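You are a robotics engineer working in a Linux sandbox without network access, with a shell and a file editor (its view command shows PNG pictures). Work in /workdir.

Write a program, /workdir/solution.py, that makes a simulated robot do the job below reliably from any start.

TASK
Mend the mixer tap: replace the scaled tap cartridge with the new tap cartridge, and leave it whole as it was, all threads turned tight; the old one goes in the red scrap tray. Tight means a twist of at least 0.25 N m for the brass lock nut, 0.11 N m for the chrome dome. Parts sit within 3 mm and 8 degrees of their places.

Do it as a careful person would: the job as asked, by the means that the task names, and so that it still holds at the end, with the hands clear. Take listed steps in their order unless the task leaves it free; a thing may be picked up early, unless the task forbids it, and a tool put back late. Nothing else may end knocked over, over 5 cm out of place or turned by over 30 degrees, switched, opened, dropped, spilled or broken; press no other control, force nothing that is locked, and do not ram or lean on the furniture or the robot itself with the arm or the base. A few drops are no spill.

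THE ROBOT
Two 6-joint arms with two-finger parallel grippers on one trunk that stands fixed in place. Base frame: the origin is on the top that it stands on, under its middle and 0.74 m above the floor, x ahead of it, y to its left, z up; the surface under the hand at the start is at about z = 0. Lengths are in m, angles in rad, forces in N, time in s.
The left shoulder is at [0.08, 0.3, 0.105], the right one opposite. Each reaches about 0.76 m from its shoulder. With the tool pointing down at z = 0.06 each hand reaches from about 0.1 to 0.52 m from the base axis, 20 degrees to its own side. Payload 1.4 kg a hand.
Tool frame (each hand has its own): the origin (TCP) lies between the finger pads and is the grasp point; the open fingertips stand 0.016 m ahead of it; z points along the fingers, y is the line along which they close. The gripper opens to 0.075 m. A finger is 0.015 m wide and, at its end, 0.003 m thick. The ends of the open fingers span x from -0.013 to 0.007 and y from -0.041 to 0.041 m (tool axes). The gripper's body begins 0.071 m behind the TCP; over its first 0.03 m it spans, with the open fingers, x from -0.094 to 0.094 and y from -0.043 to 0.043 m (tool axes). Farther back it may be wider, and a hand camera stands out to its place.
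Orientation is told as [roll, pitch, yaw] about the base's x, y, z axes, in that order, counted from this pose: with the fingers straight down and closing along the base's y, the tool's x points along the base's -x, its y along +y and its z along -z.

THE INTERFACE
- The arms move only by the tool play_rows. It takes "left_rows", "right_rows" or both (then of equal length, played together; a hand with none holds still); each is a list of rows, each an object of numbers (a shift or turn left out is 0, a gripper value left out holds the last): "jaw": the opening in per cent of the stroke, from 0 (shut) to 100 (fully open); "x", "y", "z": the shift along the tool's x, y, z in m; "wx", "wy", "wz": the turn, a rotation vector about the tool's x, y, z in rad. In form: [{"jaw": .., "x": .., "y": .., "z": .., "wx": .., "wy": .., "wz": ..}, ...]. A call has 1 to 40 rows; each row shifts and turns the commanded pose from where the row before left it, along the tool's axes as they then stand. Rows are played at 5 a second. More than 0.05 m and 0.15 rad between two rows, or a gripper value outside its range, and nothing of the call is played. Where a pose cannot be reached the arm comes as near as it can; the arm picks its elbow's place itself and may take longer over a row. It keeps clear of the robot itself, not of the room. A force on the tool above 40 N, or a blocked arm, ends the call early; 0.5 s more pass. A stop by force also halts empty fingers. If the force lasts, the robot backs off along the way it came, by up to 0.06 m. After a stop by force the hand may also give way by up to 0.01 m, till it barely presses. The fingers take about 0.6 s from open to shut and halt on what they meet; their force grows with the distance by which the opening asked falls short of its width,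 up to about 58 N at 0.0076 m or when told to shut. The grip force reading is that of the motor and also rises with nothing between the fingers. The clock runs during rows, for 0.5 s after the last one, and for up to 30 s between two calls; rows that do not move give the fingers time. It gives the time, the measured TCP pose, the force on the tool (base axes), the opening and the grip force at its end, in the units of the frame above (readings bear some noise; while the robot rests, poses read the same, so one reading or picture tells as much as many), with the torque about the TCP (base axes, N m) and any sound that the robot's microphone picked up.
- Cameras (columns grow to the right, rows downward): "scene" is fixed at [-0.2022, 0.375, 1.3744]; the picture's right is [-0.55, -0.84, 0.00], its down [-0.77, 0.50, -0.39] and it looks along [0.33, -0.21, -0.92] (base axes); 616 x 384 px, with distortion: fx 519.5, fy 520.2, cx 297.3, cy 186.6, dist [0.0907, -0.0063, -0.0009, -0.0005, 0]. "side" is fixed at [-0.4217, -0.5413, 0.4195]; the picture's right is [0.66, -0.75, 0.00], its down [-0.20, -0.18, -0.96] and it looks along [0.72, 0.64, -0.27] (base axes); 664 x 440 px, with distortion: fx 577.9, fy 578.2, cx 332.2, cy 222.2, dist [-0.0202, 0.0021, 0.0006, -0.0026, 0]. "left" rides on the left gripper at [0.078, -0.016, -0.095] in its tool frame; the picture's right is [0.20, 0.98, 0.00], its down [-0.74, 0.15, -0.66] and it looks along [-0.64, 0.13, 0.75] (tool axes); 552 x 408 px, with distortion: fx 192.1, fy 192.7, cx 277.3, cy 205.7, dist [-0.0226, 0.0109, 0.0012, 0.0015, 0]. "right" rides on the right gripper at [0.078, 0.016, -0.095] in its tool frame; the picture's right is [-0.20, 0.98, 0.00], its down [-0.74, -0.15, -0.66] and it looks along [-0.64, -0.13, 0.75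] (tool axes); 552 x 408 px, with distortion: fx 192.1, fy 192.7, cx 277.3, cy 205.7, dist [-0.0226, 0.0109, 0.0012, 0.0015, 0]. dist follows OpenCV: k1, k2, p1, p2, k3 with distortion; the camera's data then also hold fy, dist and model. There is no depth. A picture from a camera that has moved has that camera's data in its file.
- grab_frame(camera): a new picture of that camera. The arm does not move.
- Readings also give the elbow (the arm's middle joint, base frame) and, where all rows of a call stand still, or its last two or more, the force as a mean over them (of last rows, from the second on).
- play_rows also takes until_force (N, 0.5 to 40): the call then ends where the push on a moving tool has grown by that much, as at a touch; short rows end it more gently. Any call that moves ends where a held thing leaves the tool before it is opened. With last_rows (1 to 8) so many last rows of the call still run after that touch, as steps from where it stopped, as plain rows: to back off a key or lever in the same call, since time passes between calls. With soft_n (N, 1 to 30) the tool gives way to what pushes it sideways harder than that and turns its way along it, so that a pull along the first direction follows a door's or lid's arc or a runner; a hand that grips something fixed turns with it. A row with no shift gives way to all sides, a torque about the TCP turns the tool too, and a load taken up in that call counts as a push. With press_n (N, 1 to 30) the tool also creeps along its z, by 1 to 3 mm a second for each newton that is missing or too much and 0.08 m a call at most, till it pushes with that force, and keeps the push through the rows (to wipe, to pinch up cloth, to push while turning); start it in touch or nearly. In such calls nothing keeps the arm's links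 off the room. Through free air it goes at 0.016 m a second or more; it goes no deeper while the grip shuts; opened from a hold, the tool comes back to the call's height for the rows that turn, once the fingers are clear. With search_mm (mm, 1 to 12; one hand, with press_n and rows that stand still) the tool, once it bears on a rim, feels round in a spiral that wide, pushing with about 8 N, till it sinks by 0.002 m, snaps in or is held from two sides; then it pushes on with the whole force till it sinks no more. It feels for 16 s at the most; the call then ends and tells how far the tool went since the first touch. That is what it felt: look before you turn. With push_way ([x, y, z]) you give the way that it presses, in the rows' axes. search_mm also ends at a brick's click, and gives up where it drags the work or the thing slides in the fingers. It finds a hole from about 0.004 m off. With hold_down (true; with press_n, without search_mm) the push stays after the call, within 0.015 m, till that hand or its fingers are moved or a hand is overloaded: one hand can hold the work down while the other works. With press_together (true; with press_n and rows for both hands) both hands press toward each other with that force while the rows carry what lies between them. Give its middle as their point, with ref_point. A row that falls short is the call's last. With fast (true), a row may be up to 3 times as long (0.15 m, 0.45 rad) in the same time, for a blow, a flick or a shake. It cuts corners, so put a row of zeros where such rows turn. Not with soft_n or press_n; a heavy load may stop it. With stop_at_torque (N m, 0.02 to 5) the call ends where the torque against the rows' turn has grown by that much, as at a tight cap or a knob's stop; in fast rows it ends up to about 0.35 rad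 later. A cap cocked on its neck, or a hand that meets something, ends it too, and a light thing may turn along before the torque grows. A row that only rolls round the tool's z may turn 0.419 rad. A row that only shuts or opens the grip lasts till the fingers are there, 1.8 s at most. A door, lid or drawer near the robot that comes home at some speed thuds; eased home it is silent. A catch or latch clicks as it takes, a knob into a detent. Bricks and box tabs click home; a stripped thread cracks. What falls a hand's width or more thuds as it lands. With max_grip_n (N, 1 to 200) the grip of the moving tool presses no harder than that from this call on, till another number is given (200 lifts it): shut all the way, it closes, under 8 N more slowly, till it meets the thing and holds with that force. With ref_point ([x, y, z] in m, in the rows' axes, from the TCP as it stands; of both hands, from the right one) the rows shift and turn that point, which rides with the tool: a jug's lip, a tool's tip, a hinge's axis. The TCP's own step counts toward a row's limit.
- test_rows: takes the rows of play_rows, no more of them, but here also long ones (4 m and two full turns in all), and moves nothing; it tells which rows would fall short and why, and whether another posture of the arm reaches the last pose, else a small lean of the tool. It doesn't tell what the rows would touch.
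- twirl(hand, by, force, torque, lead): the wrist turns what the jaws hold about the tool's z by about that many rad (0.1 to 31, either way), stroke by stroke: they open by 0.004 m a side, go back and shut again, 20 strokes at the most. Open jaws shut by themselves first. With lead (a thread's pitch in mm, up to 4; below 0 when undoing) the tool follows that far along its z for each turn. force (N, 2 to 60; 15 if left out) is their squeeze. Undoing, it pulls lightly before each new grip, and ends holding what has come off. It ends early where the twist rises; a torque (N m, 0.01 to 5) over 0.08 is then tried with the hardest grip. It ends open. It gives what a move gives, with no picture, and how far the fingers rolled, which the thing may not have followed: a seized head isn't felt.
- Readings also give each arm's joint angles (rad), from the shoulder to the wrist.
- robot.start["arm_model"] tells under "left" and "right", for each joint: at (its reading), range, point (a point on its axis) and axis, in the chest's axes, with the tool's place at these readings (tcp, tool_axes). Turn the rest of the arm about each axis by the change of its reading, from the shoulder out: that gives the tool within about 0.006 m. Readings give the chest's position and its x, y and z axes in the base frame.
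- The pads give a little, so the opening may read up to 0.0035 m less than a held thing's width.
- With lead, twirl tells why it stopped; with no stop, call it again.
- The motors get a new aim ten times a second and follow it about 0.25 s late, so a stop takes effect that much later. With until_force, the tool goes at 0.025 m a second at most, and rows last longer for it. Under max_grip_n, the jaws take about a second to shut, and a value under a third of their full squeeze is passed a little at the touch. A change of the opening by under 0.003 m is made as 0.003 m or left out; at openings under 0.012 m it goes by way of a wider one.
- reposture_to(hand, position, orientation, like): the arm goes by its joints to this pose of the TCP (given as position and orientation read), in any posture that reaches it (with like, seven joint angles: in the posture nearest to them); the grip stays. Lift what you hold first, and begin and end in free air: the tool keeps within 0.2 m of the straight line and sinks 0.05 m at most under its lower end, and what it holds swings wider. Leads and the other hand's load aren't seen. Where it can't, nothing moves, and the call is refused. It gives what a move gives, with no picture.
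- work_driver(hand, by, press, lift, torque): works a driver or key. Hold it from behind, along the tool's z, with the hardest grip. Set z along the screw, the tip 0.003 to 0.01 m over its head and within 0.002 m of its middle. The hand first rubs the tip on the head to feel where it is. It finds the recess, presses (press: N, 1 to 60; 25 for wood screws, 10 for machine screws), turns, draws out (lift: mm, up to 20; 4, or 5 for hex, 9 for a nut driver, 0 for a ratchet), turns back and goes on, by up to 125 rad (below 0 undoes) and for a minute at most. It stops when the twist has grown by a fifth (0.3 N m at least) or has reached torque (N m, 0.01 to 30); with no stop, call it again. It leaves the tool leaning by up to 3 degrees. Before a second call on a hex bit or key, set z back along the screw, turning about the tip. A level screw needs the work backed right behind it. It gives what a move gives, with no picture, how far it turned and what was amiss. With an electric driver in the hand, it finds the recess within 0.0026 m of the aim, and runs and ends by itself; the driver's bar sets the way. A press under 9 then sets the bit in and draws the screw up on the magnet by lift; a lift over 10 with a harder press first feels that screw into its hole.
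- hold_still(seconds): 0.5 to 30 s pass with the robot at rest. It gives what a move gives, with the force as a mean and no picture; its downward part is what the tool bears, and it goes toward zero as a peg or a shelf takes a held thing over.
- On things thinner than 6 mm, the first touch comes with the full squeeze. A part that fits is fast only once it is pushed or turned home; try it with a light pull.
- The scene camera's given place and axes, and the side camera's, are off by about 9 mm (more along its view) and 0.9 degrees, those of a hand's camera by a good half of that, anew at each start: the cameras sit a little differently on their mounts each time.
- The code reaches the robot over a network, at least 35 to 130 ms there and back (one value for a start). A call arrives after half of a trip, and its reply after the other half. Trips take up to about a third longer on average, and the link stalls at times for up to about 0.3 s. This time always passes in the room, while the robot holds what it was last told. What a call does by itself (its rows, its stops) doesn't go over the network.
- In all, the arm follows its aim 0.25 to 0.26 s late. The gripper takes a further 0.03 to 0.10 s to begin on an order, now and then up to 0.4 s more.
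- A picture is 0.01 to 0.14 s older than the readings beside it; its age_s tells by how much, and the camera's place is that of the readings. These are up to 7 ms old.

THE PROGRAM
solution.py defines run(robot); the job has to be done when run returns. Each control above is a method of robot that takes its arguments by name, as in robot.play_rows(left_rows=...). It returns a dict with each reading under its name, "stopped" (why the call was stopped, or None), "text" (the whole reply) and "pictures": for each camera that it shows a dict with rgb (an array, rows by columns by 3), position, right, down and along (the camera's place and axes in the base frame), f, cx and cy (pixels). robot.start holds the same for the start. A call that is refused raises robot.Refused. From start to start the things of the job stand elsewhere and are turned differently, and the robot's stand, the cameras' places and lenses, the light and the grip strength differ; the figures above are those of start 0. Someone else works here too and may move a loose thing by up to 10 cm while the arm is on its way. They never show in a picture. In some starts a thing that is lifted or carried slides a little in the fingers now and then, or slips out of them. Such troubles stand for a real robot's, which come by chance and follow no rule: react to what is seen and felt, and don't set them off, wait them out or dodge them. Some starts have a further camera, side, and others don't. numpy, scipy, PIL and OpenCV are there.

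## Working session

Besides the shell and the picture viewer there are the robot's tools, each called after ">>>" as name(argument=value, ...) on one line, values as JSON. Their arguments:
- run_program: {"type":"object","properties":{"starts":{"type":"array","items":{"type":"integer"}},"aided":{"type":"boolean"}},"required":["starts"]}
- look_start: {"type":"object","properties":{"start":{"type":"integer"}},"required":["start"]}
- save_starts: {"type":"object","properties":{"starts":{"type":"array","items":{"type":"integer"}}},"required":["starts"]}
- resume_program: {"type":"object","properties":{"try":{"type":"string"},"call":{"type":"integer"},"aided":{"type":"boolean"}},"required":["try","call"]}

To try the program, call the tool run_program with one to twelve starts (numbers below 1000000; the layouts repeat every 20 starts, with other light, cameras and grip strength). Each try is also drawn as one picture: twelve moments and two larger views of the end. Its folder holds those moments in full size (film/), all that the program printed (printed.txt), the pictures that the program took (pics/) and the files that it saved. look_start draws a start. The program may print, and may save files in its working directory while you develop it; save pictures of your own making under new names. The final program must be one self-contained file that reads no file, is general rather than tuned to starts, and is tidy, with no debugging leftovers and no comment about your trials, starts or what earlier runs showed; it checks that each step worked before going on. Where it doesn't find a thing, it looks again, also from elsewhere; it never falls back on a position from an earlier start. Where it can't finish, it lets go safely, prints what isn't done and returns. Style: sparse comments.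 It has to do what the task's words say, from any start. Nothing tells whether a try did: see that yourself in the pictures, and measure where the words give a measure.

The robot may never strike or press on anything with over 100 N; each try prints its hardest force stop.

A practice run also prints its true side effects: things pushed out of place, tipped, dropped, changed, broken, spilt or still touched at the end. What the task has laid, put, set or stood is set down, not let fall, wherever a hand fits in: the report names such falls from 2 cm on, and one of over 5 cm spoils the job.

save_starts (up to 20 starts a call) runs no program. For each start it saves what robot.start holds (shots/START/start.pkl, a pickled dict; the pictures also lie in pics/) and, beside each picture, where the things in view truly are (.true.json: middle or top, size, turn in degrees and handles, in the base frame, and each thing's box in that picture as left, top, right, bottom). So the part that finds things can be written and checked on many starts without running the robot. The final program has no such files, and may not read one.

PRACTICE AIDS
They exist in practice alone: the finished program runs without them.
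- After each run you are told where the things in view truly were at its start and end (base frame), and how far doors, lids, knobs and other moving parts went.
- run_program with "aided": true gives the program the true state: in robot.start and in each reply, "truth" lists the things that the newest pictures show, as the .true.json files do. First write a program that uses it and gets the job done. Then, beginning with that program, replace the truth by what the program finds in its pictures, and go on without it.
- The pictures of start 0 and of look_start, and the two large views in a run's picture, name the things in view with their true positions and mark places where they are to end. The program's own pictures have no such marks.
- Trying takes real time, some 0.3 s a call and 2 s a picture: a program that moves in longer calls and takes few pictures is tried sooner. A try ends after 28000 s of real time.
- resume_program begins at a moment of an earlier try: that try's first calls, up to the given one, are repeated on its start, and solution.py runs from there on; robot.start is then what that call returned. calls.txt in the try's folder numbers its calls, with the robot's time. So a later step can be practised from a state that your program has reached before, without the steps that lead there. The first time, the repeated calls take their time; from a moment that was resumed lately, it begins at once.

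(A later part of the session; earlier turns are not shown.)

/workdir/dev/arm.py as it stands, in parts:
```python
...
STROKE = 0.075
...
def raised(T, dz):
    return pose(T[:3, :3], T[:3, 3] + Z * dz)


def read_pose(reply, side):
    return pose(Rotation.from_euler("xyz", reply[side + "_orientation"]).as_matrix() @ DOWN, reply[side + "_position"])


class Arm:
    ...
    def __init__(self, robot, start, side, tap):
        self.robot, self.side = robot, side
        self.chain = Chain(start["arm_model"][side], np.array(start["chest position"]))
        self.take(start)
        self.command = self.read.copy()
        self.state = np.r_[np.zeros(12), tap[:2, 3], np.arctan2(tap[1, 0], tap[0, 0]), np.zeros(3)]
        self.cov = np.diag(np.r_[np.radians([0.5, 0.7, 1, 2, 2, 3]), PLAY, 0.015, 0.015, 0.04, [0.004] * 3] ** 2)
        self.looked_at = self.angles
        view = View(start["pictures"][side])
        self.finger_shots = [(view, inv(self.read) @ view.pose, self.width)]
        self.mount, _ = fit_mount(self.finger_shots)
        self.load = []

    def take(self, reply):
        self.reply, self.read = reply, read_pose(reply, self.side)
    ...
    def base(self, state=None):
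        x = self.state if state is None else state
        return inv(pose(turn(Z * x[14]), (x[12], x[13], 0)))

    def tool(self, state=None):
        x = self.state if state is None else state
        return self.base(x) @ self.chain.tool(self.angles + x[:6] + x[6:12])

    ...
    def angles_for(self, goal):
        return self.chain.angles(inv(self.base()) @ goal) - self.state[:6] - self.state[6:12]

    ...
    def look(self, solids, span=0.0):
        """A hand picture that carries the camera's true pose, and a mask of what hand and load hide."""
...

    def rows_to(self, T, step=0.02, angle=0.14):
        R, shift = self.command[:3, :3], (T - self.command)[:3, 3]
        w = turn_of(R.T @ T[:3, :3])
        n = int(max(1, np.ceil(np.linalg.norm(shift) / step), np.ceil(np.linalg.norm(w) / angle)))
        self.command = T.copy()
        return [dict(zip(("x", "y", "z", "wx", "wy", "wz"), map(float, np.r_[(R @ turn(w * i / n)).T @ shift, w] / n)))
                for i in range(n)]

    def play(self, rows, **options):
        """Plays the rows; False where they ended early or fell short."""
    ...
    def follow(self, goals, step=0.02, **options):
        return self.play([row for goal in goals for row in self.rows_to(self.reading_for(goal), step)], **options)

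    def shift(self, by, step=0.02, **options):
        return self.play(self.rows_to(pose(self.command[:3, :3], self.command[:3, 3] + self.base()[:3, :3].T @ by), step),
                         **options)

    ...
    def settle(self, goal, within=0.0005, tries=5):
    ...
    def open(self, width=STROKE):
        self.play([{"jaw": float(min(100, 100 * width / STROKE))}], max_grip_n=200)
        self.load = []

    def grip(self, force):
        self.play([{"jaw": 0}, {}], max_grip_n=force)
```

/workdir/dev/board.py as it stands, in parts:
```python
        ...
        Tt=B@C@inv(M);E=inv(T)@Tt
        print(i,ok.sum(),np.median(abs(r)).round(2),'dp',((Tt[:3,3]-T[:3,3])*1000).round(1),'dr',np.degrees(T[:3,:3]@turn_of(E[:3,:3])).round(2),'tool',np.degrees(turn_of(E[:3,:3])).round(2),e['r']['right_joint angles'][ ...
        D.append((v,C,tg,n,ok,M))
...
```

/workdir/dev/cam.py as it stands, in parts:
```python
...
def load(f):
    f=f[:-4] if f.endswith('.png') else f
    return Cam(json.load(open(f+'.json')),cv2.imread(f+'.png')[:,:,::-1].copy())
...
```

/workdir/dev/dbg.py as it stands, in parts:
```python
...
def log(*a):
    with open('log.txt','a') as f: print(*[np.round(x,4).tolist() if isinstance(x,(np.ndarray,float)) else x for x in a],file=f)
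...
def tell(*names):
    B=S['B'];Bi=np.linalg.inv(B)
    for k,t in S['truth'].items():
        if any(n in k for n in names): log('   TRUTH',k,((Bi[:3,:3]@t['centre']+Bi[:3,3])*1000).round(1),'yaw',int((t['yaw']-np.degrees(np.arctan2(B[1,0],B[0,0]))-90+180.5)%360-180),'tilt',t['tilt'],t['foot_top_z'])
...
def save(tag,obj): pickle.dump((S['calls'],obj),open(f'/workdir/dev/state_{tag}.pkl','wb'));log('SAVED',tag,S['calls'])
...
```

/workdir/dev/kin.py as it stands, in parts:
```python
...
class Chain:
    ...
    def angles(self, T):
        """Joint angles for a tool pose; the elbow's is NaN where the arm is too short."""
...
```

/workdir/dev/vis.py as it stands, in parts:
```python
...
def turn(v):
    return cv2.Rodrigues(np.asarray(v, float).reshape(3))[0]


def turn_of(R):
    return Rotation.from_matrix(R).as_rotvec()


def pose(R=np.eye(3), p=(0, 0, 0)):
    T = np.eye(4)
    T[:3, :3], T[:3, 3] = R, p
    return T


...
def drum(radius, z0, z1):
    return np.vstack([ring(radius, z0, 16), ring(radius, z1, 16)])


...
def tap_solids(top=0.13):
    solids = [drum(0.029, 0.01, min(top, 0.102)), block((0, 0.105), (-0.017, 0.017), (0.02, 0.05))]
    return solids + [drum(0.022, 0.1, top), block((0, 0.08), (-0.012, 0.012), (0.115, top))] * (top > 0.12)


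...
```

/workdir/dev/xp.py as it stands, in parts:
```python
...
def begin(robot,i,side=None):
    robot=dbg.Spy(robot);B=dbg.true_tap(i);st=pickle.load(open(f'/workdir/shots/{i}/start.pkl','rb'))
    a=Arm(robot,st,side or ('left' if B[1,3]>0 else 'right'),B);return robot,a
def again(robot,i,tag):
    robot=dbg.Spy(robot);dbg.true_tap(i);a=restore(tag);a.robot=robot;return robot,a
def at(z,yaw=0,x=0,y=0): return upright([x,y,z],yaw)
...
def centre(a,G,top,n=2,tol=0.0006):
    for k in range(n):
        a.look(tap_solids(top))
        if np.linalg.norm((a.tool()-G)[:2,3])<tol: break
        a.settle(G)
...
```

View /workdir/v/a.png

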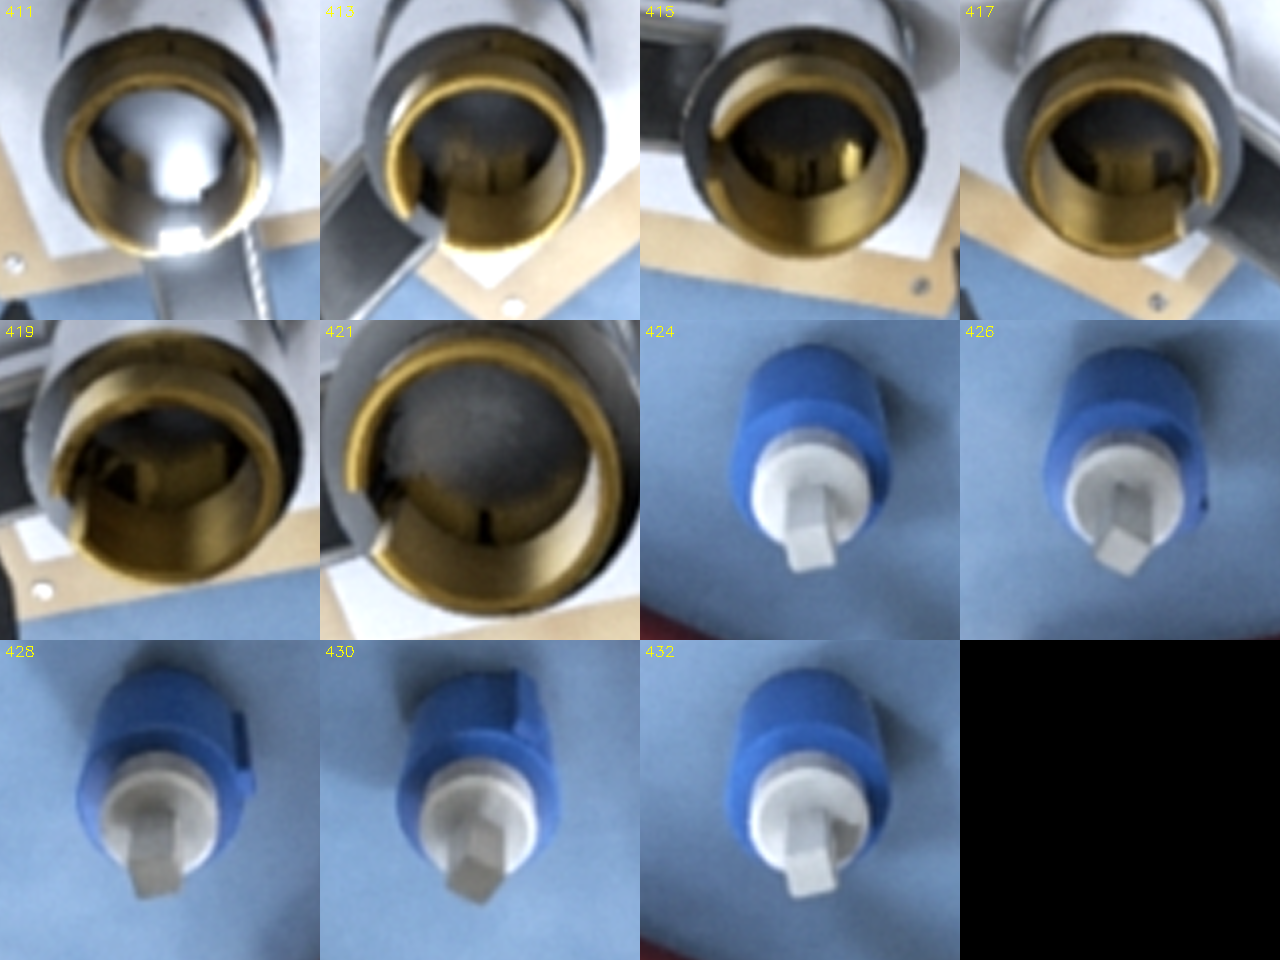

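```bash
cd /workdir; cat > solution.py <<'EOF'
import sys; sys.path.insert(0,'/workdir/dev')
from xp import *
def run(robot):
    robot,a=again(robot,4,'g')
    L=lambda top=0.08:a.look(tap_solids(top))
    G=at(0.043,np.radians(114),-0.033,0.173);a.follow([G]);a.settle(G);L();a.grip(30);a.load=[drum(0.019,-0.021,0.045)];L();tell('new')
    a.shift(Z*0.02,0.01);a.follow([at(0.06,0.5,0.0,0.12)],0.01);L();tell('new')
    a.follow([at(0.135,0,0,0.06)],0.01);a.follow([at(0.135,0)],0.01);L();tell('new')
    save('h',a)
    for dx,dy,dyaw in ((0,0,0),(0,0,5),(0,0,10),(0,0,25),(0.002,0,0),(0,0.002,0),(-0.003,0,0),(0,-0.004,0)):
        log('TRY',dx,dy,dyaw)
        G=at(0.129,np.radians(dyaw),dx,dy);a.follow([G]);centre(a,G,0.08,1);L();tell('new')
        a.shift(-Z*0.04,0.003,until_force=6);L();tell('new')
        a.shift(Z*(0.135-a.tool()[2,3]),0.01)
EOF
```

```text
(no output)
```

>>> resume_program(try="runs/015_start4", call=432, aided=true)

```text
start 4: the program ran to its end; ended at 612 s after 97 calls; force stops 0; side effects: ut tap cartridge is still touched; picture: runs/016_start4/film.png
truly, at the start (base frame, m): new tap cartridge middle [0.193, 0.011, 0.032], turned -155.0 degrees; chrome dome middle [0.228, -0.162, 0.085], turned 91.0 degrees; tap lever middle [0.256, -0.161, 0.117], turned 91.0 degrees; red scrap tray top [0.246, 0.133, 0.004], turned -109.0 degrees; red scrap tray middle [0.246, 0.133, 0.014], turned 71.0 degrees
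truly, at the end (base frame, m): new tap cartridge middle [0.23, -0.167, 0.124], turned 91.0 degrees; brass lock nut middle [0.357, -0.248, 0.012], turned -12.0 degrees; chrome dome middle [0.286, -0.308, 0.017], turned -6.0 degrees; tap lever middle [0.178, -0.235, 0.02], turned -80.0 degrees; scaled tap cartridge middle [0.254, 0.135, 0.036], turned 92.0 degrees; red scrap tray top [0.246, 0.133, 0.004], turned -109.0 degrees; red scrap tray middle [0.246, 0.133, 0.014], turned 71.0 degrees; leaflet middle [-0.142, -0.379, 0.133], turned 90.0 degrees
```

```bash
cd /workdir; cut -c1-150 runs/016_start4/log.txt | grep -v settle | sed 's/_run_code\///; s/<module>\///; s/run\///; s/ tap cartridge//' | grep -E "TRY|lambda|TRUTH|SAVED|stopped|grip" | sed 's/shift \[.*//' | head -70
```

```text
439 r <lambda> LOOK 0 p[-33.0, 172.4, 41.4] tilt[-0.2, -0.3] yaw114.1 
440 r grip t533.8 p[-33.1, 172.5, 41.4] tilt[-0.1, -0.3] yaw114.1 lag [0.3, 2.8, 1.1] F [0.1, -0.9, -0.3] M [-0.02, 0.01, 0.02] w 0.0341 
441 r <lambda> LOOK 0 p[-33.1, 172.5, 41.4] tilt[-0.1, -0.3] yaw114.1 
   TRUTH new [-33.0, 173.6, 32.0] yaw 114 tilt 0 [0.0, 0.064]
444 r <lambda> LOOK 109 p[-1.4, 121.6, 57.0] tilt[-0.5, -0.8] yaw29.3 
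   TRUTH new [-0.9, 122.0, 49.0] yaw 29 tilt 1 [0.017, 0.082]
447 r <lambda> LOOK 180 p[0.3, 3.0, 136.0] tilt[0.3, 0.0] yaw0.3 
   TRUTH new [2.1, 4.0, 128.0] yaw 0 tilt 1 [0.095, 0.16]
SAVED h 447
TRY 0 0 0
455 r <lambda> LOOK 177 p[0.0, -0.3, 127.6] tilt[-0.0, -0.3] yaw-0.0 
   TRUTH new [2.0, -0.0, 119.0] yaw 0 tilt 1 [0.087, 0.152]
457 r <lambda> LOOK 168 p[-0.0, -0.3, 105.2] tilt[0.4, -0.0] yaw-0.0 
   TRUTH new [1.0, -0.0, 97.0] yaw 0 tilt 1 [0.065, 0.13]
TRY 0 0 5
466 r <lambda> LOOK 177 p[0.7, 2.0, 129.0] tilt[0.1, 0.4] yaw5.3 
   TRUTH new [2.1, 3.0, 121.0] yaw 5 tilt 0 [0.089, 0.153]
468 r <lambda> LOOK 178 p[-1.0, -0.1, 117.7] tilt[-0.2, -0.3] yaw5.2 
   TRUTH new [1.0, 1.0, 110.0] yaw 5 tilt 1 [0.077, 0.142]
TRY 0 0 10
477 r <lambda> LOOK 179 p[-0.4, 1.1, 128.2] tilt[-0.2, 0.1] yaw10.2 
   TRUTH new [1.0, 2.0, 120.0] yaw 10 tilt 0 [0.088, 0.152]
479 r <lambda> LOOK 177 p[-1.0, 0.2, 118.2] tilt[-0.2, -0.1] yaw10.1 
   TRUTH new [0.0, 1.0, 110.0] yaw 10 tilt 1 [0.078, 0.142]
TRY 0 0 25
488 r <lambda> LOOK 176 p[0.4, 0.5, 128.8] tilt[0.1, 0.1] yaw25.2 
   TRUTH new [2.0, 2.0, 120.0] yaw 25 tilt 0 [0.088, 0.152]
490 r <lambda> LOOK 170 p[0.4, 0.3, 118.7] tilt[0.3, 0.4] yaw25.3 
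   TRUTH new [2.0, 2.0, 110.0] yaw 25 tilt 0 [0.078, 0.143]
TRY 0.002 0 0
499 r <lambda> LOOK 184 p[1.6, -0.4, 128.3] tilt[0.0, -0.1] yaw-0.2 
   TRUTH new [3.0, -0.1, 120.0] yaw 0 tilt 1 [0.088, 0.152]
501 r <lambda> LOOK 178 p[2.9, 0.3, 120.0] tilt[0.7, 0.4] yaw-0.2 
   TRUTH new [4.0, 0.9, 112.0] yaw 0 tilt 1 [0.08, 0.144]
TRY 0 0.002 0
507 r <lambda> LOOK 175 p[-0.5, 1.7, 128.5] tilt[-0.3, -0.3] yaw0.1 
   TRUTH new [1.0, 2.0, 120.0] yaw 0 tilt 1 [0.088, 0.153]
509 r <lambda> LOOK 170 p[-0.7, 0.1, 105.1] tilt[-0.1, -0.6] yaw0.1 
   TRUTH new [1.0, 1.0, 97.0] yaw 0 tilt 1 [0.065, 0.129]
TRY -0.003 0 0
518 r <lambda> LOOK 176 p[-3.4, 0.9, 129.6] tilt[0.2, 0.4] yaw0.0 
   TRUTH new [-2.0, 2.0, 121.0] yaw 0 tilt 0 [0.089, 0.154]
520 r <lambda> LOOK 171 p[-3.6, 0.5, 120.3] tilt[0.2, 0.5] yaw0.1 
   TRUTH new [-2.0, 1.0, 112.0] yaw 0 tilt 0 [0.08, 0.144]
TRY 0 -0.004 0
526 r <lambda> LOOK 174 p[0.2, -4.3, 128.6] tilt[-0.2, -0.2] yaw0.0 
   TRUTH new [1.9, -3.0, 120.0] yaw 0 tilt 1 [0.088, 0.153]
528 r <lambda> LOOK 180 p[0.4, -4.4, 120.1] tilt[-0.1, -0.2] yaw0.0 
   TRUTH new [1.9, -4.0, 112.0] yaw 0 tilt 0 [0.08, 0.144]
```

```bash
cd /workdir
cat > solution.py <<'EOF'
import sys; sys.path.insert(0,'/workdir/dev')
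from xp import *
def run(robot):
    robot,a=again(robot,4,'h')
    L=lambda top=0.12:a.look(tap_solids(top))
    G=at(0.129,0,-0.0005,0);a.follow([G]);centre(a,G,0.08,2);L();tell('new')
    a.shift(-Z*0.04,0.003,until_force=6);L();tell('new')
    for f in (6,10,15,20,25):
        log('PRESS',f);a.play([{}]*5,press_n=f);L();tell('new')
    a.open(0.05);a.follow([at(0.15,0)]);L();tell('new')
    a.open();G=at(0.016,np.radians(-13+15),0.1275,-0.088)
    a.follow([at(0.15,0,0.1275,-0.088)]);L();a.follow([raised(G,0.04)]);L();a.follow([G]);a.settle(G);a.grip(30);a.load=[drum(0.026,-0.008,0.017)];L();tell('nut')
    a.shift(Z*0.03,0.01);a.follow([at(0.06,0,0.03,-0.075)],0.01);a.follow([at(0.147,0,0.02,-0.06)],0.01);a.follow([at(0.147,0)],0.01);L();tell('nut')
    centre(a,at(0.145,0),0.12);a.follow([at(0.125,0)],0.005);centre(a,at(0.125,0),0.12);L();tell('nut')
    save('i',a)
    a.shift(-Z*0.045,0.003,until_force=5);L();tell('nut')
    z=a.tool()[2,3]
    for y in (0.5,1.0,1.5,2.0): a.follow([at(z-0.008,y)]);L();tell('nut')
    for y in (1.5,1.0,0.5,0,-0.5,-1.0): a.follow([at(z-0.008,y)]);L();tell('nut')
    a.shift(Z*0.025,0.005);L();tell('nut');a.shift(-Z*0.018,0.005);L();tell('nut')
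    save('j',a)
EOF
```

```text
(no output)
```

>>> resume_program(try="runs/016_start4", call=447, aided=true)

```text
start 4: the program ran to its end; ended at 622 s after 85 calls; force stops 1, the hardest at 46 N; side effects: ut tap nut is still touched; ut tap cartridge is still touched; picture: runs/017_start4/film.png
truly, at the start (base frame, m): new tap cartridge middle [0.193, 0.011, 0.032], turned -155.0 degrees; chrome dome middle [0.228, -0.162, 0.085], turned 91.0 degrees; tap lever middle [0.256, -0.161, 0.117], turned 91.0 degrees; red scrap tray top [0.246, 0.133, 0.004], turned -109.0 degrees; red scrap tray middle [0.246, 0.133, 0.014], turned 71.0 degrees
truly, at the end (base frame, m): new tap cartridge middle [0.229, -0.161, 0.089], turned 91.0 degrees; brass lock nut middle [0.209, -0.185, 0.125], turned -68.0 degrees; chrome dome middle [0.286, -0.308, 0.017], turned -6.0 degrees; tap lever middle [0.178, -0.235, 0.02], turned -80.0 degrees; scaled tap cartridge middle [0.254, 0.135, 0.036], turned 92.0 degrees; red scrap tray top [0.246, 0.133, 0.004], turned -109.0 degrees; red scrap tray middle [0.246, 0.133, 0.014], turned 71.0 degrees; leaflet middle [-0.142, -0.379, 0.133], turned 90.0 degrees
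```

```bash
cd /workdir; cat > dev/lg <<'EOF'
#!/bin/bash
# usage: lg run [grep-pattern] [width]
f=$(ls -d /workdir/runs/$1*/ | head -1)log.txt
sed 's/_run_code\///; s/<module>\///; s/run\///; s/ tap cartridge//; s/brass lock //; s/; the commanded pose.*//; s/ (right hand)//; s/ (left hand)//; s/the force on the tool changed by as much as was asked/TOUCH/; s/, / /g' $f | grep -E "${2:-.}" | cut -c1-${3:-200}
EOF
chmod +x dev/lg; dev/lg 017 | grep -v -E "settle|centre|LOOK" | head -70
```

```text
448 r follow t544.1 p[-0.9 0.5 130.5] tilt[-0.3 -0.2] yaw0.1 lag [0.5 -0.5 -1.5] F [-0.2 0.6 -0.9] M [0.03 -0.01 0.01] w 0.0341 26.0
   TRUTH new [1.0 1.0 121.0] yaw 0 tilt 1 [0.088 0.153]
453 r shift t548.5 p[-0.6 -0.9 104.9] tilt[0.1 0.0] yaw-0.1 lag [0.0 0.0 0.0] F [-0.1 0.1 1.7] M [-0.02 -0.04 -0.02] w 0.0341 25.6 stopped in row 12: TOUCH
   TRUTH new [1.0 -0.0 97.0] yaw 0 tilt 1 [0.065 0.129]
PRESS 6
455 r run t550.4 p[-0.1 -0.6 104.5] tilt[0.4 0.1] yaw-0.1 lag [0.0 0.0 0.0] F [1.1 0.1 6.5] M [0.01 -0.03 -0.02] w 0.0341 26.4
   TRUTH new [1.0 -0.0 97.0] yaw 0 tilt 1 [0.064 0.129]
PRESS 10
457 r run t552.2 p[-0.6 -0.9 104.6] tilt[0.6 0.3] yaw-0.1 lag [0.0 0.0 0.0] F [0.2 0.1 9.4] M [-0.07 -0.09 -0.04] w 0.0341 25.6
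   TRUTH new [1.0 -0.0 97.0] yaw 0 tilt 1 [0.064 0.129]
PRESS 15
459 r run t554.0 p[-0.9 -0.4 97.5] tilt[0.7 0.5] yaw-0.1 lag [0.0 0.0 0.0] F [1.1 0.7 12.3] M [-0.06 0.04 0.0] w 0.0341 26.4
   TRUTH new [1.0 -0.0 90.0] yaw 0 tilt 1 [0.058 0.122]
PRESS 20
461 r run t555.9 p[-1.1 -0.5 96.7] tilt[0.8 0.7] yaw-0.1 lag [0.0 0.0 0.0] F [2.0 1.6 19.0] M [-0.62 0.19 0.01] w 0.0341 25.7
   TRUTH new [1.0 -0.0 89.0] yaw 0 tilt 1 [0.057 0.121]
PRESS 25
463 r run t557.7 p[-1.4 -0.7 96.4] tilt[1.1 0.9] yaw-0.1 lag [0.0 0.0 0.0] F [3.1 1.1 25.0] M [-0.73 0.2 0.01] w 0.0341 26.1
   TRUTH new [1.0 -0.0 89.0] yaw 0 tilt 1 [0.057 0.122]
465 r open t558.9 p[-0.5 6.0 98.1] tilt[1.8 2.8] yaw-0.4 lag [-0.5 -6.6 -1.3] F [1.0 1.7 23.2] M [-0.66 0.08 0.0] w 0.0499 0.1
466 r follow t560.2 p[0.9 1.4 122.6] tilt[-0.8 -0.3] yaw-0.3 lag [-0.6 -1.3 27.4] F [-1.7 -1.1 -0.7] M [0.04 -0.05 -0.04] w 0.0502 0.1
   TRUTH new [1.0 -0.0 89.0] yaw 0 tilt 1 [0.057 0.122]
468 r open t561.4 p[1.4 1.6 121.1] tilt[-0.7 -0.5] yaw-0.2 lag [-0.9 -1.0 27.5] F [-1.6 -1.5 -1.6] M [0.05 0.0 -0.01] w 0.075 0.0
469 r follow t563.6 p[127.7 -84.4 123.3] tilt[-0.5 -0.3] yaw-0.3 lag [-0.1 -3.6 26.7] F [-1.3 -0.3 -0.5] M [0.05 -0.02 -0.02] w 0.075 0.0
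471 r follow t565.5 p[129.5 -86.4 33.6] tilt[-0.4 -0.4] yaw1.6 lag [-1.9 -1.7 22.4] F [0.4 0.8 0.4] M [0.02 0.03 -0.06] w 0.075 0.0
473 r follow t566.9 p[129.4 -86.7 16.4] tilt[-0.4 -0.2] yaw1.7 lag [-1.9 -1.4 -0.4] F [1.3 0.0 17.6] M [0.09 -0.08 -0.17] w 0.075 0.0
479 r grip t573.7 p[128.9 -89.9 16.2] tilt[0.3 -0.1] yaw2.5 lag [-8.6 -2.4 -1.6] F [1.3 1.0 19.5] M [-0.21 -0.05 -0.05] w 0.0471 30.8
   TRUTH nut [127.5 -89.2 12.0] yaw -102 tilt 0 [0.0 0.024]
481 r shift t575.2 p[120.9 -91.5 19.0] tilt[-1.7 -0.3] yaw2.6 lag [-0.7 -1.0 25.3] F [-1.5 -0.9 -1.2] M [-0.02 -0.03 -0.01] w 0.0471 29.5
482 r follow t577.8 p[34.9 -78.2 32.1] tilt[-0.4 -1.5] yaw0.0 lag [-4.7 3.2 28.0] F [1.8 -0.4 -1.3] M [-0.02 -0.03 0.01] w 0.0468 29.8
483 r follow t580.2 p[21.8 -62.6 116.2] tilt[-1.2 -1.6] yaw-0.1 lag [-1.6 2.6 31.0] F [0.8 -0.4 -1.7] M [-0.01 -0.02 -0.02] w 0.0468 29.8
484 r follow t582.3 p[11.3 -29.9 120.0] tilt[2.6 -8.1] yaw0.3 lag [-11.6 29.9 27.8] F [3.8 -10.9 4.0] M [0.01 0.03 -0.02] w 0.0468 29.8
   TRUTH nut [11.4 -33.2 115.0] yaw -103 tilt 9 [0.097 0.132]
497 r follow t593.2 p[6.4 -31.7 140.7] tilt[2.8 -8.7] yaw0.9 lag [0.0 0.0 0.0] F [2.0 -0.7 -0.6] M [-0.01 -0.02 0.03] w 0.0471 31.3 stops so far: 2 stopped in row 1: the arm was blocked (hand on somet
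   TRUTH nut [-6.6 -32.9 119.0] yaw -102 tilt 12 [0.101 0.138]
SAVED i 506
507 r shift t601.3 p[-3.8 -28.2 123.7] tilt[0.2 -7.3] yaw0.7 lag [0.0 0.0 0.0] F [0.2 -0.5 0.0] M [-0.03 0.01 0.01] w 0.0471 30.8 stops so far: 3 the hardest at 46 N stopped in row 3: TOUCH
   TRUTH nut [-6.6 -32.9 119.0] yaw -102 tilt 12 [0.1 0.137]
509 r follow t602.9 p[7.5 -30.6 123.8] tilt[3.1 -7.3] yaw28.4 lag [-8.1 30.6 -6.8] F [3.4 -9.9 4.7] M [0.15 0.06 -0.13] w 0.0471 31.4 stops so far: 3 the hardest at 46 N
   TRUTH nut [7.4 -34.1 119.0] yaw -75 tilt 12 [0.1 0.137]
511 r follow t604.6 p[22.1 -26.7 125.1] tilt[6.4 -7.0] yaw57.7 lag [-22.9 26.3 -7.8] F [7.7 -7.4 2.5] M [0.08 0.06 -0.06] w 0.0471 31.0 stops so far: 3 the hardest at 46 N
   TRUTH nut [22.5 -27.4 119.0] yaw -46 tilt 11 [0.101 0.138]
513 r follow t606.2 p[31.2 -13.0 125.1] tilt[8.2 -4.2] yaw86.1 lag [-31.7 12.4 -8.1] F [8.6 -3.7 3.8] M [-0.07 0.07 0.04] w 0.0468 29.2 stops so far: 3 the hardest at 46 N
   TRUTH nut [31.8 -11.6 119.0] yaw -15 tilt 10 [0.101 0.137]
515 r follow t607.9 p[35.4 3.8 125.0] tilt[8.8 -0.5] yaw114.6 lag [-35.5 -4.5 -8.2] F [7.3 -0.8 1.9] M [-0.05 -0.02 0.01] w 0.0468 29.6 stops so far: 3 the hardest at 46 N
   TRUTH nut [36.1 4.4 119.0] yaw 12 tilt 9 [0.102 0.136]
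517 r follow t609.5 p[31.8 -8.6 124.4] tilt[8.8 -2.4] yaw88.0 lag [-32.1 8.1 -7.5] F [8.8 -4.5 1.9] M [0.08 0.15 0.1] w 0.0468 29.5 stops so far: 3 the hardest at 46 N
   TRUTH nut [31.8 -9.6 119.0] yaw -13 tilt 11 [0.101 0.137]
519 r follow t611.4 p[26.0 -21.2 124.2] tilt[7.4 -5.3] yaw59.0 lag [-26.5 20.7 -7.1] F [7.4 -8.7 4.7] M [0.22 0.12 0.09] w 0.0468 29.6 stops so far: 3 the hardest at 46 N
   TRUTH nut [25.6 -22.5 119.0] yaw -42 tilt 12 [0.1 0.138]
521 r follow t613.0 p[14.8 -30.5 123.6] tilt[5.1 -7.6] yaw30.6 lag [-15.4 30.2 -6.4] F [4.6 -10.1 7.6] M [0.31 0.05 -0.03] w 0.0468 29.3 stops so far: 3 the hardest at 46 N
   TRUTH nut [13.5 -31.2 119.0] yaw -70 tilt 13 [0.1 0.138]
523 r follow t614.6 p[0.9 -33.1 123.8] tilt[1.4 -8.8] yaw2.1 lag [-1.6 33.1 -6.4] F [2.5 -7.8 6.7] M [-0.04 -0.05 -0.03] w 0.0468 29.3 stops so far: 3 the hardest at 46 N
   TRUTH nut [0.4 -33.0 118.0] yaw -99 tilt 13 [0.099 0.137]
525 r follow t616.3 p[-11.7 -32.2 123.0] tilt[-1.3 -8.2] yaw-26.5 lag [11.1 32.3 -5.5] F [-0.5 -8.7 7.6] M [0.02 -0.06 -0.05] w 0.0468 29.7 stops so far: 3 the hardest at 46 N
   TRUTH nut [-12.6 -31.8 118.0] yaw -127 tilt 14 [0.099 0.137]
527 r follow t618.0 p[-23.2 -26.3 122.7] tilt[-4.2 -6.7] yaw-55.5 lag [22.7 26.6 -5.3] F [-0.5 -5.5 9.6] M [-0.05 -0.09 -0.05] w 0.0468 29.0 stops so far: 3 the hardest at 46 N
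   TRUTH nut [-24.5 -26.6 117.0] yaw -156 tilt 14 [0.098 0.136]
529 r shift t619.9 p[-18.5 -23.0 131.5] tilt[-4.0 -6.2] yaw-56.6 lag [17.3 23.3 10.8] F [-2.3 -4.7 -4.6] M [-0.07 0.04 -0.06] w 0.0468 29.7 stops so far: 3 the hardest at 46 N
   TRUTH nut [-18.4 -22.7 126.0] yaw -158 tilt 13 [0.107 0.144]
531 r shift t621.5 p[-18.5 -23.0 130.0] tilt[-3.0 -5.6] yaw-56.8 lag [17.4 23.4 -6.3] F [0.3 -6.2 8.6] M [0.08 -0.08 -0.11] w 0.0468 29.3 stops so far: 3 the hardest at 46 N
   TRUTH nut [-19.4 -22.7 125.0] yaw -158 tilt 13 [0.107 0.143]
SAVED j 532
```

```bash
cd /workdir
cat > solution.py <<'EOF'
import sys; sys.path.insert(0,'/workdir/dev')
from xp import *
import os
def run(robot):
    i=int(os.getcwd().split('start')[-1])
    robot,a=begin(robot,i)
    a.shift(Z*0.035)
    sw=np.arctan2(*(-put(a.base(),a.chain.foot))[1::-1])
    a.follow([at(0.16,sw,*(0.5*a.tool()[:2,3]))]);a.follow([at(0.155,sw)])
    q0=a.chain.angles(a.command);D=[]
    amp=np.radians([2,1.5,2,2,2,2])
    def go(qs,tag):
        a.play([r for q in qs for r in a.rows_to(a.chain.tool(q))]);D.append((tag,qs[-1],a.angles.copy(),a.force,a.moment))
    for d in np.r_[np.arange(0,1,.2),np.arange(1,-1,-.2),np.arange(-1,.01,.2)]: go([q0+amp*d*[1,-1,1,-1,1,1]],'sweep')
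    rng=np.random.default_rng(0)
    for k in range(10):
        q=q0+amp*rng.uniform(-1,1,6)*.7;go([q],'plain')
        go([q+np.radians([1.2,1,1.2,1,1,1])*np.array([1,-1,1,-1,1,1])*s*(1-n/8) for n in range(8) for s in (1,1,-1,-1)]+[q],'dither')
    pickle.dump(D,open('D.pkl','wb'))
    r=robot.play_rows(**{a.side+'_rows':[{}]});log(r['text'])
    T=a.read;r=robot.reposture_to(hand=a.side,position=r[a.side+'_position'],orientation=r[a.side+'_orientation'],like=r[a.side+'_joint angles']);log(r['text'])
EOF
```

```text
(no output)
```

>>> run_program(starts=[4,3,6], aided=true)

```text
start 4: the program ran to its end; ended at 106 s after 46 calls; force stops 0; side effects: none; picture: runs/018_start4/film.png
truly, at the start (base frame, m): new tap cartridge middle [0.193, 0.011, 0.032], turned -155.0 degrees; chrome dome middle [0.228, -0.162, 0.085], turned 91.0 degrees; tap lever middle [0.256, -0.161, 0.117], turned 91.0 degrees; red scrap tray top [0.246, 0.133, 0.004], turned -109.0 degrees; red scrap tray middle [0.246, 0.133, 0.014], turned 71.0 degrees
truly, at the end (base frame, m): new tap cartridge middle [0.193, 0.011, 0.032], turned -155.0 degrees; chrome dome middle [0.228, -0.162, 0.085], turned 91.0 degrees; tap lever middle [0.256, -0.161, 0.117], turned 91.0 degrees; red scrap tray top [0.246, 0.133, 0.004], turned -109.0 degrees; red scrap tray middle [0.246, 0.133, 0.014], turned 71.0 degrees; leaflet middle [-0.142, -0.379, 0.133], turned 90.0 degrees

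start 3: the program ran to its end; ended at 105 s after 46 calls; force stops 0; side effects: none; picture: runs/018_start3/film.png
truly, at the start (base frame, m): new tap cartridge middle [0.074, 0.13, 0.032], turned 8.0 degrees; chrome dome middle [0.138, -0.005, 0.085], turned 59.0 degrees; tap lever middle [0.162, -0.02, 0.117], turned 59.0 degrees; red scrap tray top [0.287, 0.112, 0.004], turned -135.0 degrees; red scrap tray middle [0.287, 0.112, 0.014], turned 45.0 degrees
truly, at the end (base frame, m): new tap cartridge middle [0.074, 0.13, 0.032], turned 8.0 degrees; chrome dome middle [0.138, -0.005, 0.085], turned 59.0 degrees; tap lever middle [0.162, -0.02, 0.117], turned 59.0 degrees; red scrap tray top [0.287, 0.112, 0.004], turned -135.0 degrees; red scrap tray middle [0.287, 0.112, 0.014], turned 45.0 degrees; leaflet middle [-0.272, -0.047, 0.133], turned 71.0 degrees

start 6: the program ran to its end; ended at 105 s after 46 calls; force stops 0; side effects: none; picture: runs/018_start6/film.png
truly, at the start (base frame, m): new tap cartridge middle [0.153, -0.041, 0.032], turned -4.0 degrees; chrome dome middle [0.159, -0.207, 0.085], turned 85.0 degrees; tap lever middle [0.187, -0.21, 0.117], turned 85.0 degrees; red scrap tray top [0.267, 0.009, 0.004], turned -99.0 degrees; red scrap tray middle [0.267, 0.009, 0.014], turned 81.0 degrees
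truly, at the end (base frame, m): new tap cartridge middle [0.153, -0.041, 0.032], turned -4.0 degrees; chrome dome middle [0.159, -0.207, 0.085], turned 85.0 degrees; tap lever middle [0.187, -0.21, 0.117], turned 85.0 degrees; red scrap tray top [0.267, 0.009, 0.004], turned -99.0 degrees; red scrap tray middle [0.267, 0.009, 0.014], turned 81.0 degrees; leaflet middle [-0.138, -0.276, 0.133], turned 84.0 degrees
```

```bash
cd /workdir; cat > dev/t.py <<'EOF'
import pickle,numpy as np
np.set_printoptions(linewidth=150,precision=2,suppress=True)
for s in (4,3,6):
    D=pickle.load(open(f'/workdir/runs/018_start{s}/D.pkl','rb'))
    print('start',s,np.degrees(D[0][1]))
    L=np.degrees([d[1]-d[2] for d in D])
    sw=L[:21]
    if s==4:
        for k in range(21): print(np.degrees(D[k][1]-D[0][1]),sw[k])
    else: print(sw[[4,5,13,14,15,20]])
    print('plain',L[21::2].mean(0),L[21::2].std(0));print('dither',L[22::2].mean(0),L[22::2].std(0))
EOF
python3 dev/t.py; tail -42 runs/018_start4/log.txt | cut -c1-200 | grep -v "^left_" | tail -26
```

```text
start 4 [39.41 -2.   85.98 96.02 -0.    0.  ]
[0. 0. 0. 0. 0. 0.] [ 0.78 -0.84  0.54 -0.45 -0.45  0.57]
[ 0.4 -0.3  0.4 -0.4  0.4  0.4] [ 0.58 -1.16  0.94 -0.82 -0.06  0.48]
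[ 0.8 -0.6  0.8 -0.8  0.8  0.8] [ 0.45 -1.05  0.74 -0.58  0.17  0.35]
[ 1.2 -0.9  1.2 -1.2  1.2  1.2] [ 0.47 -0.99  0.8  -0.75  0.28  0.48]
[ 1.6 -1.2  1.6 -1.6  1.6  1.6] [ 0.46 -1.    0.81 -0.7   0.29  0.48]
[ 2.  -1.5  2.  -2.   2.   2. ] [ 0.35 -1.01  0.95 -0.88  0.53  0.36]
[ 1.6 -1.2  1.6 -1.6  1.6  1.6] [ 0.28 -0.71  0.54 -0.48  0.12  0.18]
[ 1.2 -0.9  1.2 -1.2  1.2  1.2] [ 0.06 -0.41  0.13 -0.18 -0.28 -0.04]
[ 0.8 -0.6  0.8 -0.8  0.8  0.8] [ 0.1  -0.16 -0.2   0.18 -0.4  -0.11]
[ 0.4 -0.3  0.4 -0.4  0.4  0.4] [ 0.09 -0.04 -0.23  0.16 -0.57 -0.07]
[ 0. -0.  0.  0.  0.  0.] [ 0.17  0.23 -0.34  0.23 -0.8  -0.05]
[-0.4  0.3 -0.4  0.4 -0.4 -0.4] [ 0.25 -0.11 -0.22  0.22 -0.86 -0.08]
[-0.8  0.6 -0.8  0.8 -0.8 -0.8] [ 0.26 -0.07 -0.16  0.14 -0.9   0.22]
[-1.2  0.9 -1.2  1.2 -1.2 -1.2] [ 0.11 -0.08 -0.08  0.14 -0.89  0.13]
[-1.6  1.2 -1.6  1.6 -1.6 -1.6] [ 0.14 -0.16 -0.05 -0.05 -0.81  0.15]
[-2.   1.5 -2.   2.  -2.  -2. ] [ 0.23  0.22 -0.43  0.37 -0.8   0.13]
[-1.6  1.2 -1.6  1.6 -1.6 -1.6] [ 0.49 -0.14  0.03  0.04 -0.41  0.5 ]
[-1.2  0.9 -1.2  1.2 -1.2 -1.2] [ 0.41 -0.46  0.42 -0.35 -0.02  0.43]
[-0.8  0.6 -0.8  0.8 -0.8 -0.8] [ 0.64 -0.77  0.84 -0.65  0.03  0.71]
[-0.4  0.3 -0.4  0.4 -0.4 -0.4] [ 0.56 -0.98  1.01 -0.81  0.19  0.64]
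[ 0.  0.  0.  0. -0. -0.] [ 0.57 -1.04  0.87 -0.74  0.24  0.76]
plain [ 0.4  -0.47  0.35 -0.42 -0.28  0.31] [0.3  0.53 0.59 0.37 0.29 0.28]
dither [ 0.36 -0.5   0.34 -0.37 -0.21  0.35] [0.05 0.1  0.12 0.07 0.06 0.13]
start 3 [75.22 17.63 63.51 98.86 -0.   -0.01]
[[ 0.28 -0.68  0.45 -0.27  0.7   0.4 ]
 [ 0.32 -0.81  0.43 -0.06  0.82  0.61]
 [ 0.17  0.28 -0.6   0.54 -0.79 -0.29]
 [-0.13  0.23 -0.52  0.44 -0.26 -0.18]
 [ 0.06  0.38 -0.54  0.5  -0.64 -0.17]
 [ 0.42 -0.73  0.05  0.17  0.63  0.48]]
plain [ 0.24 -0.37 -0.03  0.12  0.15  0.14] [0.29 0.72 0.61 0.28 0.34 0.34]
dither [ 0.2  -0.34  0.03  0.08  0.21  0.13] [0.11 0.17 0.19 0.11 0.07 0.08]
start 6 [ 43.23 -19.7  100.24  99.46   0.     0.02]
[[ 0.78 -0.75  0.4  -0.32  0.17  0.94]
 [ 0.59 -0.98  0.78 -0.47  0.53  0.86]
 [ 0.05  0.01 -0.37  0.19 -0.37  0.15]
 [ 0.28 -0.12 -0.31  0.18 -0.52  0.27]
 [ 0.64  0.2  -0.7   0.56 -0.85  0.4 ]
 [ 0.61 -0.88  0.58 -0.39  0.3   0.89]]
plain [ 0.52 -0.29 -0.01 -0.03 -0.07  0.56] [0.28 0.42 0.51 0.35 0.32 0.36]
dither [ 0.47 -0.35  0.06 -0.11  0.01  0.5 ] [0.11 0.11 0.11 0.12 0.06 0.1 ]
44 r <module>/run/go t104.0 p[0.8, -7.3, 158.2] tilt[-0.1, -0.8] yaw39.4 lag [-0.6, 1.2, 0.5] F [0.3, -0.2, -0.4] M [0.0, -0.01, 0.01] w 0.075 0.1
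clock: 104.8
right_position: [0.2289, -0.1693, 0.1582]
right_orientation: [-0.01, 0.01, 0.705]
right_force: [0.7, -0.1, 0.1]
right_mean force: [0.44, 0.11, -0.19]
right_moment: [-0.03, 0.02, -0.02]
right_grip_width: 0.075
right_grasp_force: 0.0
right_joint angles: [0.674, -0.04, 0.0, 1.735, 1.457, 1.581, -0.031]
right_elbow: [0.068, -0.2941, 0.3693]
right joints allow a turn about the tool's z of: [2.269, -2.094]
chest position: [-0.0001, -0.0001, 0.1049]
chest axes: [[1.0, 0.0, 0.0], [0.0, 1.0, 0.0], [0.0, 0.0, 1.0]]
clock: 105.7
right_position: [0.2289, -0.1695, 0.1581]
right_orientation: [-0.01, 0.012, 0.705]
right_force: [-0.4, 0.3, 0.5]
right_moment: [0.01, 0.01, 0.0]
right_grip_width: 0.075
right_grasp_force: 0.0
right_joint angles: [0.672, -0.038, 0.0, 1.735, 1.457, 1.581, -0.031]
right_elbow: [0.068, -0.2941, 0.3693]
chest position: [-0.0001, -0.0001, 0.1049]
chest axes: [[1.0, 0.0, 0.0], [0.0, 1.0, 0.0], [0.0, 0.0, 1.0]]
```

```bash
cd /workdir; python3 - <<'EOF'
s=open('dev/arm.py').read()
i=s.index("    def rows_to(")
s=s[:i]+'''    def rows_to(self, T):
        R, shift = self.command[:3, :3], (T - self.command)[:3, 3]
        w = turn_of(R.T @ T[:3, :3])
        n = int(max(1, np.ceil(np.linalg.norm(shift) / 0.045), np.ceil(np.linalg.norm(w) / 0.148)))
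        self.command = T.copy()
        return [dict(zip(("x", "y", "z", "wx", "wy", "wz"), map(float, np.r_[(R @ turn(w * i / n)).T @ shift, w] / n)))
                for i in range(n)]

    def play(self, rows, **options):
        """Plays the rows; False where they ended early or fell short."""
        for i in range(0, len(rows), 40):
            self.take(self.robot.play_rows(**{self.side + "_rows": rows[i:i + 40]}, **options))
            if self.reply["stopped"] or "out of reach" in self.reply["text"]:
                self.command, self.aim, self.slack = self.read.copy(), self.tool(), np.zeros(6)
                return False
        return True

    def move(self, *goals, step=0.015, touching=False):
        """Straight moves through the goals. Each joint is led by what its friction and sag take from it."""
        start = self.aim if touching else self.tool()
        last, rows = self.angles_for(start), []
        for T in path(start, goals, step):
            q = self.angles_for(T)
            self.slack = np.clip(self.slack + (q - last) / 0.0015, -1, 1)
            rows += self.rows_to(self.chain.tool(q + self.lag[:, 0] + self.lag[:, 1] * self.slack))
            last = q
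        self.aim, before = goals[-1], self.angles
        done = self.play(rows)
        if done and not touching:
            self.learn(np.linalg.norm(self.angles - before))
        return done

    def learn(self, travel):
        h = np.stack([np.ones(6), self.slack], 1)
        P = self.lag_cov + np.diag([0.0012 ** 2 + (0.004 * travel) ** 2, 0.0003 ** 2])
        Ph = np.einsum("jab,jb->ja", P, h)
        gain = Ph / (np.sum(h * Ph, 1) + 0.0015 ** 2)[:, None]
        surprise = self.chain.angles(self.command) - self.angles - np.sum(h * self.lag, 1)
        self.lag = np.clip(self.lag + gain * np.clip(surprise, -0.02, 0.02)[:, None], [-0.04, 0.001], [0.04, 0.02])
        self.lag_cov = P - gain[:, :, None] * Ph[:, None]

    def settle(self, goal, within=0.0005, tries=5):
        for _ in range(tries):
            off = inv(goal) @ self.tool()
            if np.linalg.norm(off[:3, 3] * [1, 1, 0.4]) < within and np.linalg.norm(turn_of(off[:3, :3])) < 15 * within:
                break
            self.move(goal)

    def open(self, width=STROKE):
        self.play([{"jaw": float(min(100, 100 * width / STROKE))}], max_grip_n=200)
        self.load = []

    def grip(self, force):
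        self.play([{"jaw": 0}, {}], max_grip_n=force)
'''
s=s.replace('''def read_pose(''','''def path(start, goals, step):
    poses = []
    for a, b in zip((start, *goals), goals):
        shift, w = (b - a)[:3, 3], turn_of(b[:3, :3] @ a[:3, :3].T)
        n = int(max(1, np.ceil(np.linalg.norm(shift) / step), np.ceil(np.linalg.norm(w) / 0.135)))
        poses += [pose(turn(w * t) @ a[:3, :3], a[:3, 3] + shift * t) for t in np.arange(1, n + 1) / n]
    return poses


def read_pose(''')
s=s.replace('''        self.load = []

    def take''','''        self.load, self.aim, self.slack = [], self.tool(), np.zeros(6)
        self.lag = np.stack([np.zeros(6), FRICTION], 1)
        self.lag_cov = np.tile(np.diag([0.005, 0.002]) ** 2, (6, 1, 1))

    def take''')
s=s.replace("PLAY =","FRICTION = np.radians([0.2, 0.45, 0.5, 0.4, 0.5, 0.27])\nPLAY =",1)
open('dev/arm.py','w').write(s)
EOF
cat > solution.py <<'EOF'
import sys; sys.path.insert(0,'/workdir/dev')
from xp import *
import os,time
def run(robot):
    i=int(os.getcwd().split('start')[-1]);t0=time.time()
    robot,a=begin(robot,i)
    a.move(raised(a.tool(),0.035))
    sw=np.arctan2(*(-put(a.base(),a.chain.foot))[1::-1])
    a.move(at(0.16,sw,*(0.5*a.tool()[:2,3])),at(0.155,sw))
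    rng=np.random.default_rng(0);D=[]
    for k in range(12):
        G=at(0.158,sw+rng.uniform(-1,1),*rng.uniform(-.02,.02,2));e=[]
        for n in range(4): a.move(G);e.append((a.tool()-G)[:3,3])
        G=raised(G,-0.01);a.move(G,step=0.004);e.append((a.tool()-G)[:3,3]);D.append(e)
    pickle.dump((D,a.lag),open('D.pkl','wb'));log('real',time.time()-t0)
EOF
```

```text
(no output)
```

>>> run_program(starts=[3,6,24,28], aided=true)

```text
start 3: the program ran to its end; ended at 70 s after 62 calls; force stops 0; side effects: none; picture: runs/019_start3/film.png
truly, at the start (base frame, m): new tap cartridge middle [0.074, 0.13, 0.032], turned 8.0 degrees; chrome dome middle [0.138, -0.005, 0.085], turned 59.0 degrees; tap lever middle [0.162, -0.02, 0.117], turned 59.0 degrees; red scrap tray top [0.287, 0.112, 0.004], turned -135.0 degrees; red scrap tray middle [0.287, 0.112, 0.014], turned 45.0 degrees
truly, at the end (base frame, m): new tap cartridge middle [0.074, 0.13, 0.032], turned 8.0 degrees; chrome dome middle [0.138, -0.005, 0.085], turned 59.0 degrees; tap lever middle [0.162, -0.02, 0.117], turned 59.0 degrees; red scrap tray top [0.287, 0.112, 0.004], turned -135.0 degrees; red scrap tray middle [0.287, 0.112, 0.014], turned 45.0 degrees; leaflet middle [-0.272, -0.047, 0.133], turned 71.0 degrees

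start 6: the program ran to its end; ended at 71 s after 62 calls; force stops 0; side effects: none; picture: runs/019_start6/film.png
truly, at the start (base frame, m): new tap cartridge middle [0.153, -0.041, 0.032], turned -4.0 degrees; chrome dome middle [0.159, -0.207, 0.085], turned 85.0 degrees; tap lever middle [0.187, -0.21, 0.117], turned 85.0 degrees; red scrap tray top [0.267, 0.009, 0.004], turned -99.0 degrees; red scrap tray middle [0.267, 0.009, 0.014], turned 81.0 degrees
truly, at the end (base frame, m): new tap cartridge middle [0.153, -0.041, 0.032], turned -4.0 degrees; chrome dome middle [0.159, -0.207, 0.085], turned 85.0 degrees; tap lever middle [0.187, -0.21, 0.117], turned 85.0 degrees; red scrap tray top [0.267, 0.009, 0.004], turned -99.0 degrees; red scrap tray middle [0.267, 0.009, 0.014], turned 81.0 degrees; leaflet middle [-0.138, -0.276, 0.133], turned 84.0 degrees

start 24: the program ran to its end; ended at 70 s after 62 calls; force stops 0; side effects: none; picture: runs/019_start24/film.png
truly, at the start (base frame, m): new tap cartridge middle [0.193, 0.011, 0.032], turned -155.0 degrees; chrome dome middle [0.228, -0.162, 0.085], turned 91.0 degrees; tap lever middle [0.256, -0.161, 0.117], turned 91.0 degrees; red scrap tray top [0.246, 0.133, 0.004], turned -109.0 degrees; red scrap tray middle [0.246, 0.133, 0.014], turned 71.0 degrees
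truly, at the end (base frame, m): new tap cartridge middle [0.193, 0.011, 0.032], turned -155.0 degrees; chrome dome middle [0.228, -0.162, 0.085], turned 91.0 degrees; tap lever middle [0.256, -0.161, 0.117], turned 91.0 degrees; red scrap tray top [0.246, 0.133, 0.004], turned -109.0 degrees; red scrap tray middle [0.246, 0.133, 0.014], turned 71.0 degrees; leaflet middle [-0.142, -0.379, 0.133], turned 90.0 degrees

start 28: the program ran to its end; ended at 68 s after 62 calls; force stops 0; side effects: none; picture: runs/019_start28/film.png
truly, at the start (base frame, m): new tap cartridge middle [0.145, -0.155, 0.032], turned 96.0 degrees; chrome dome middle [0.267, -0.173, 0.085], turned 95.0 degrees; tap lever middle [0.296, -0.171, 0.117], turned 95.0 degrees; red scrap tray top [0.152, 0.123, 0.004], turned -117.0 degrees; red scrap tray middle [0.152, 0.123, 0.014], turned 63.0 degrees
truly, at the end (base frame, m): new tap cartridge middle [0.145, -0.155, 0.032], turned 96.0 degrees; chrome dome middle [0.267, -0.173, 0.085], turned 95.0 degrees; tap lever middle [0.296, -0.171, 0.117], turned 95.0 degrees; red scrap tray top [0.152, 0.123, 0.004], turned -117.0 degrees; red scrap tray middle [0.152, 0.123, 0.014], turned 63.0 degrees; leaflet middle [-0.137, -0.354, 0.133], turned 95.0 degrees
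```

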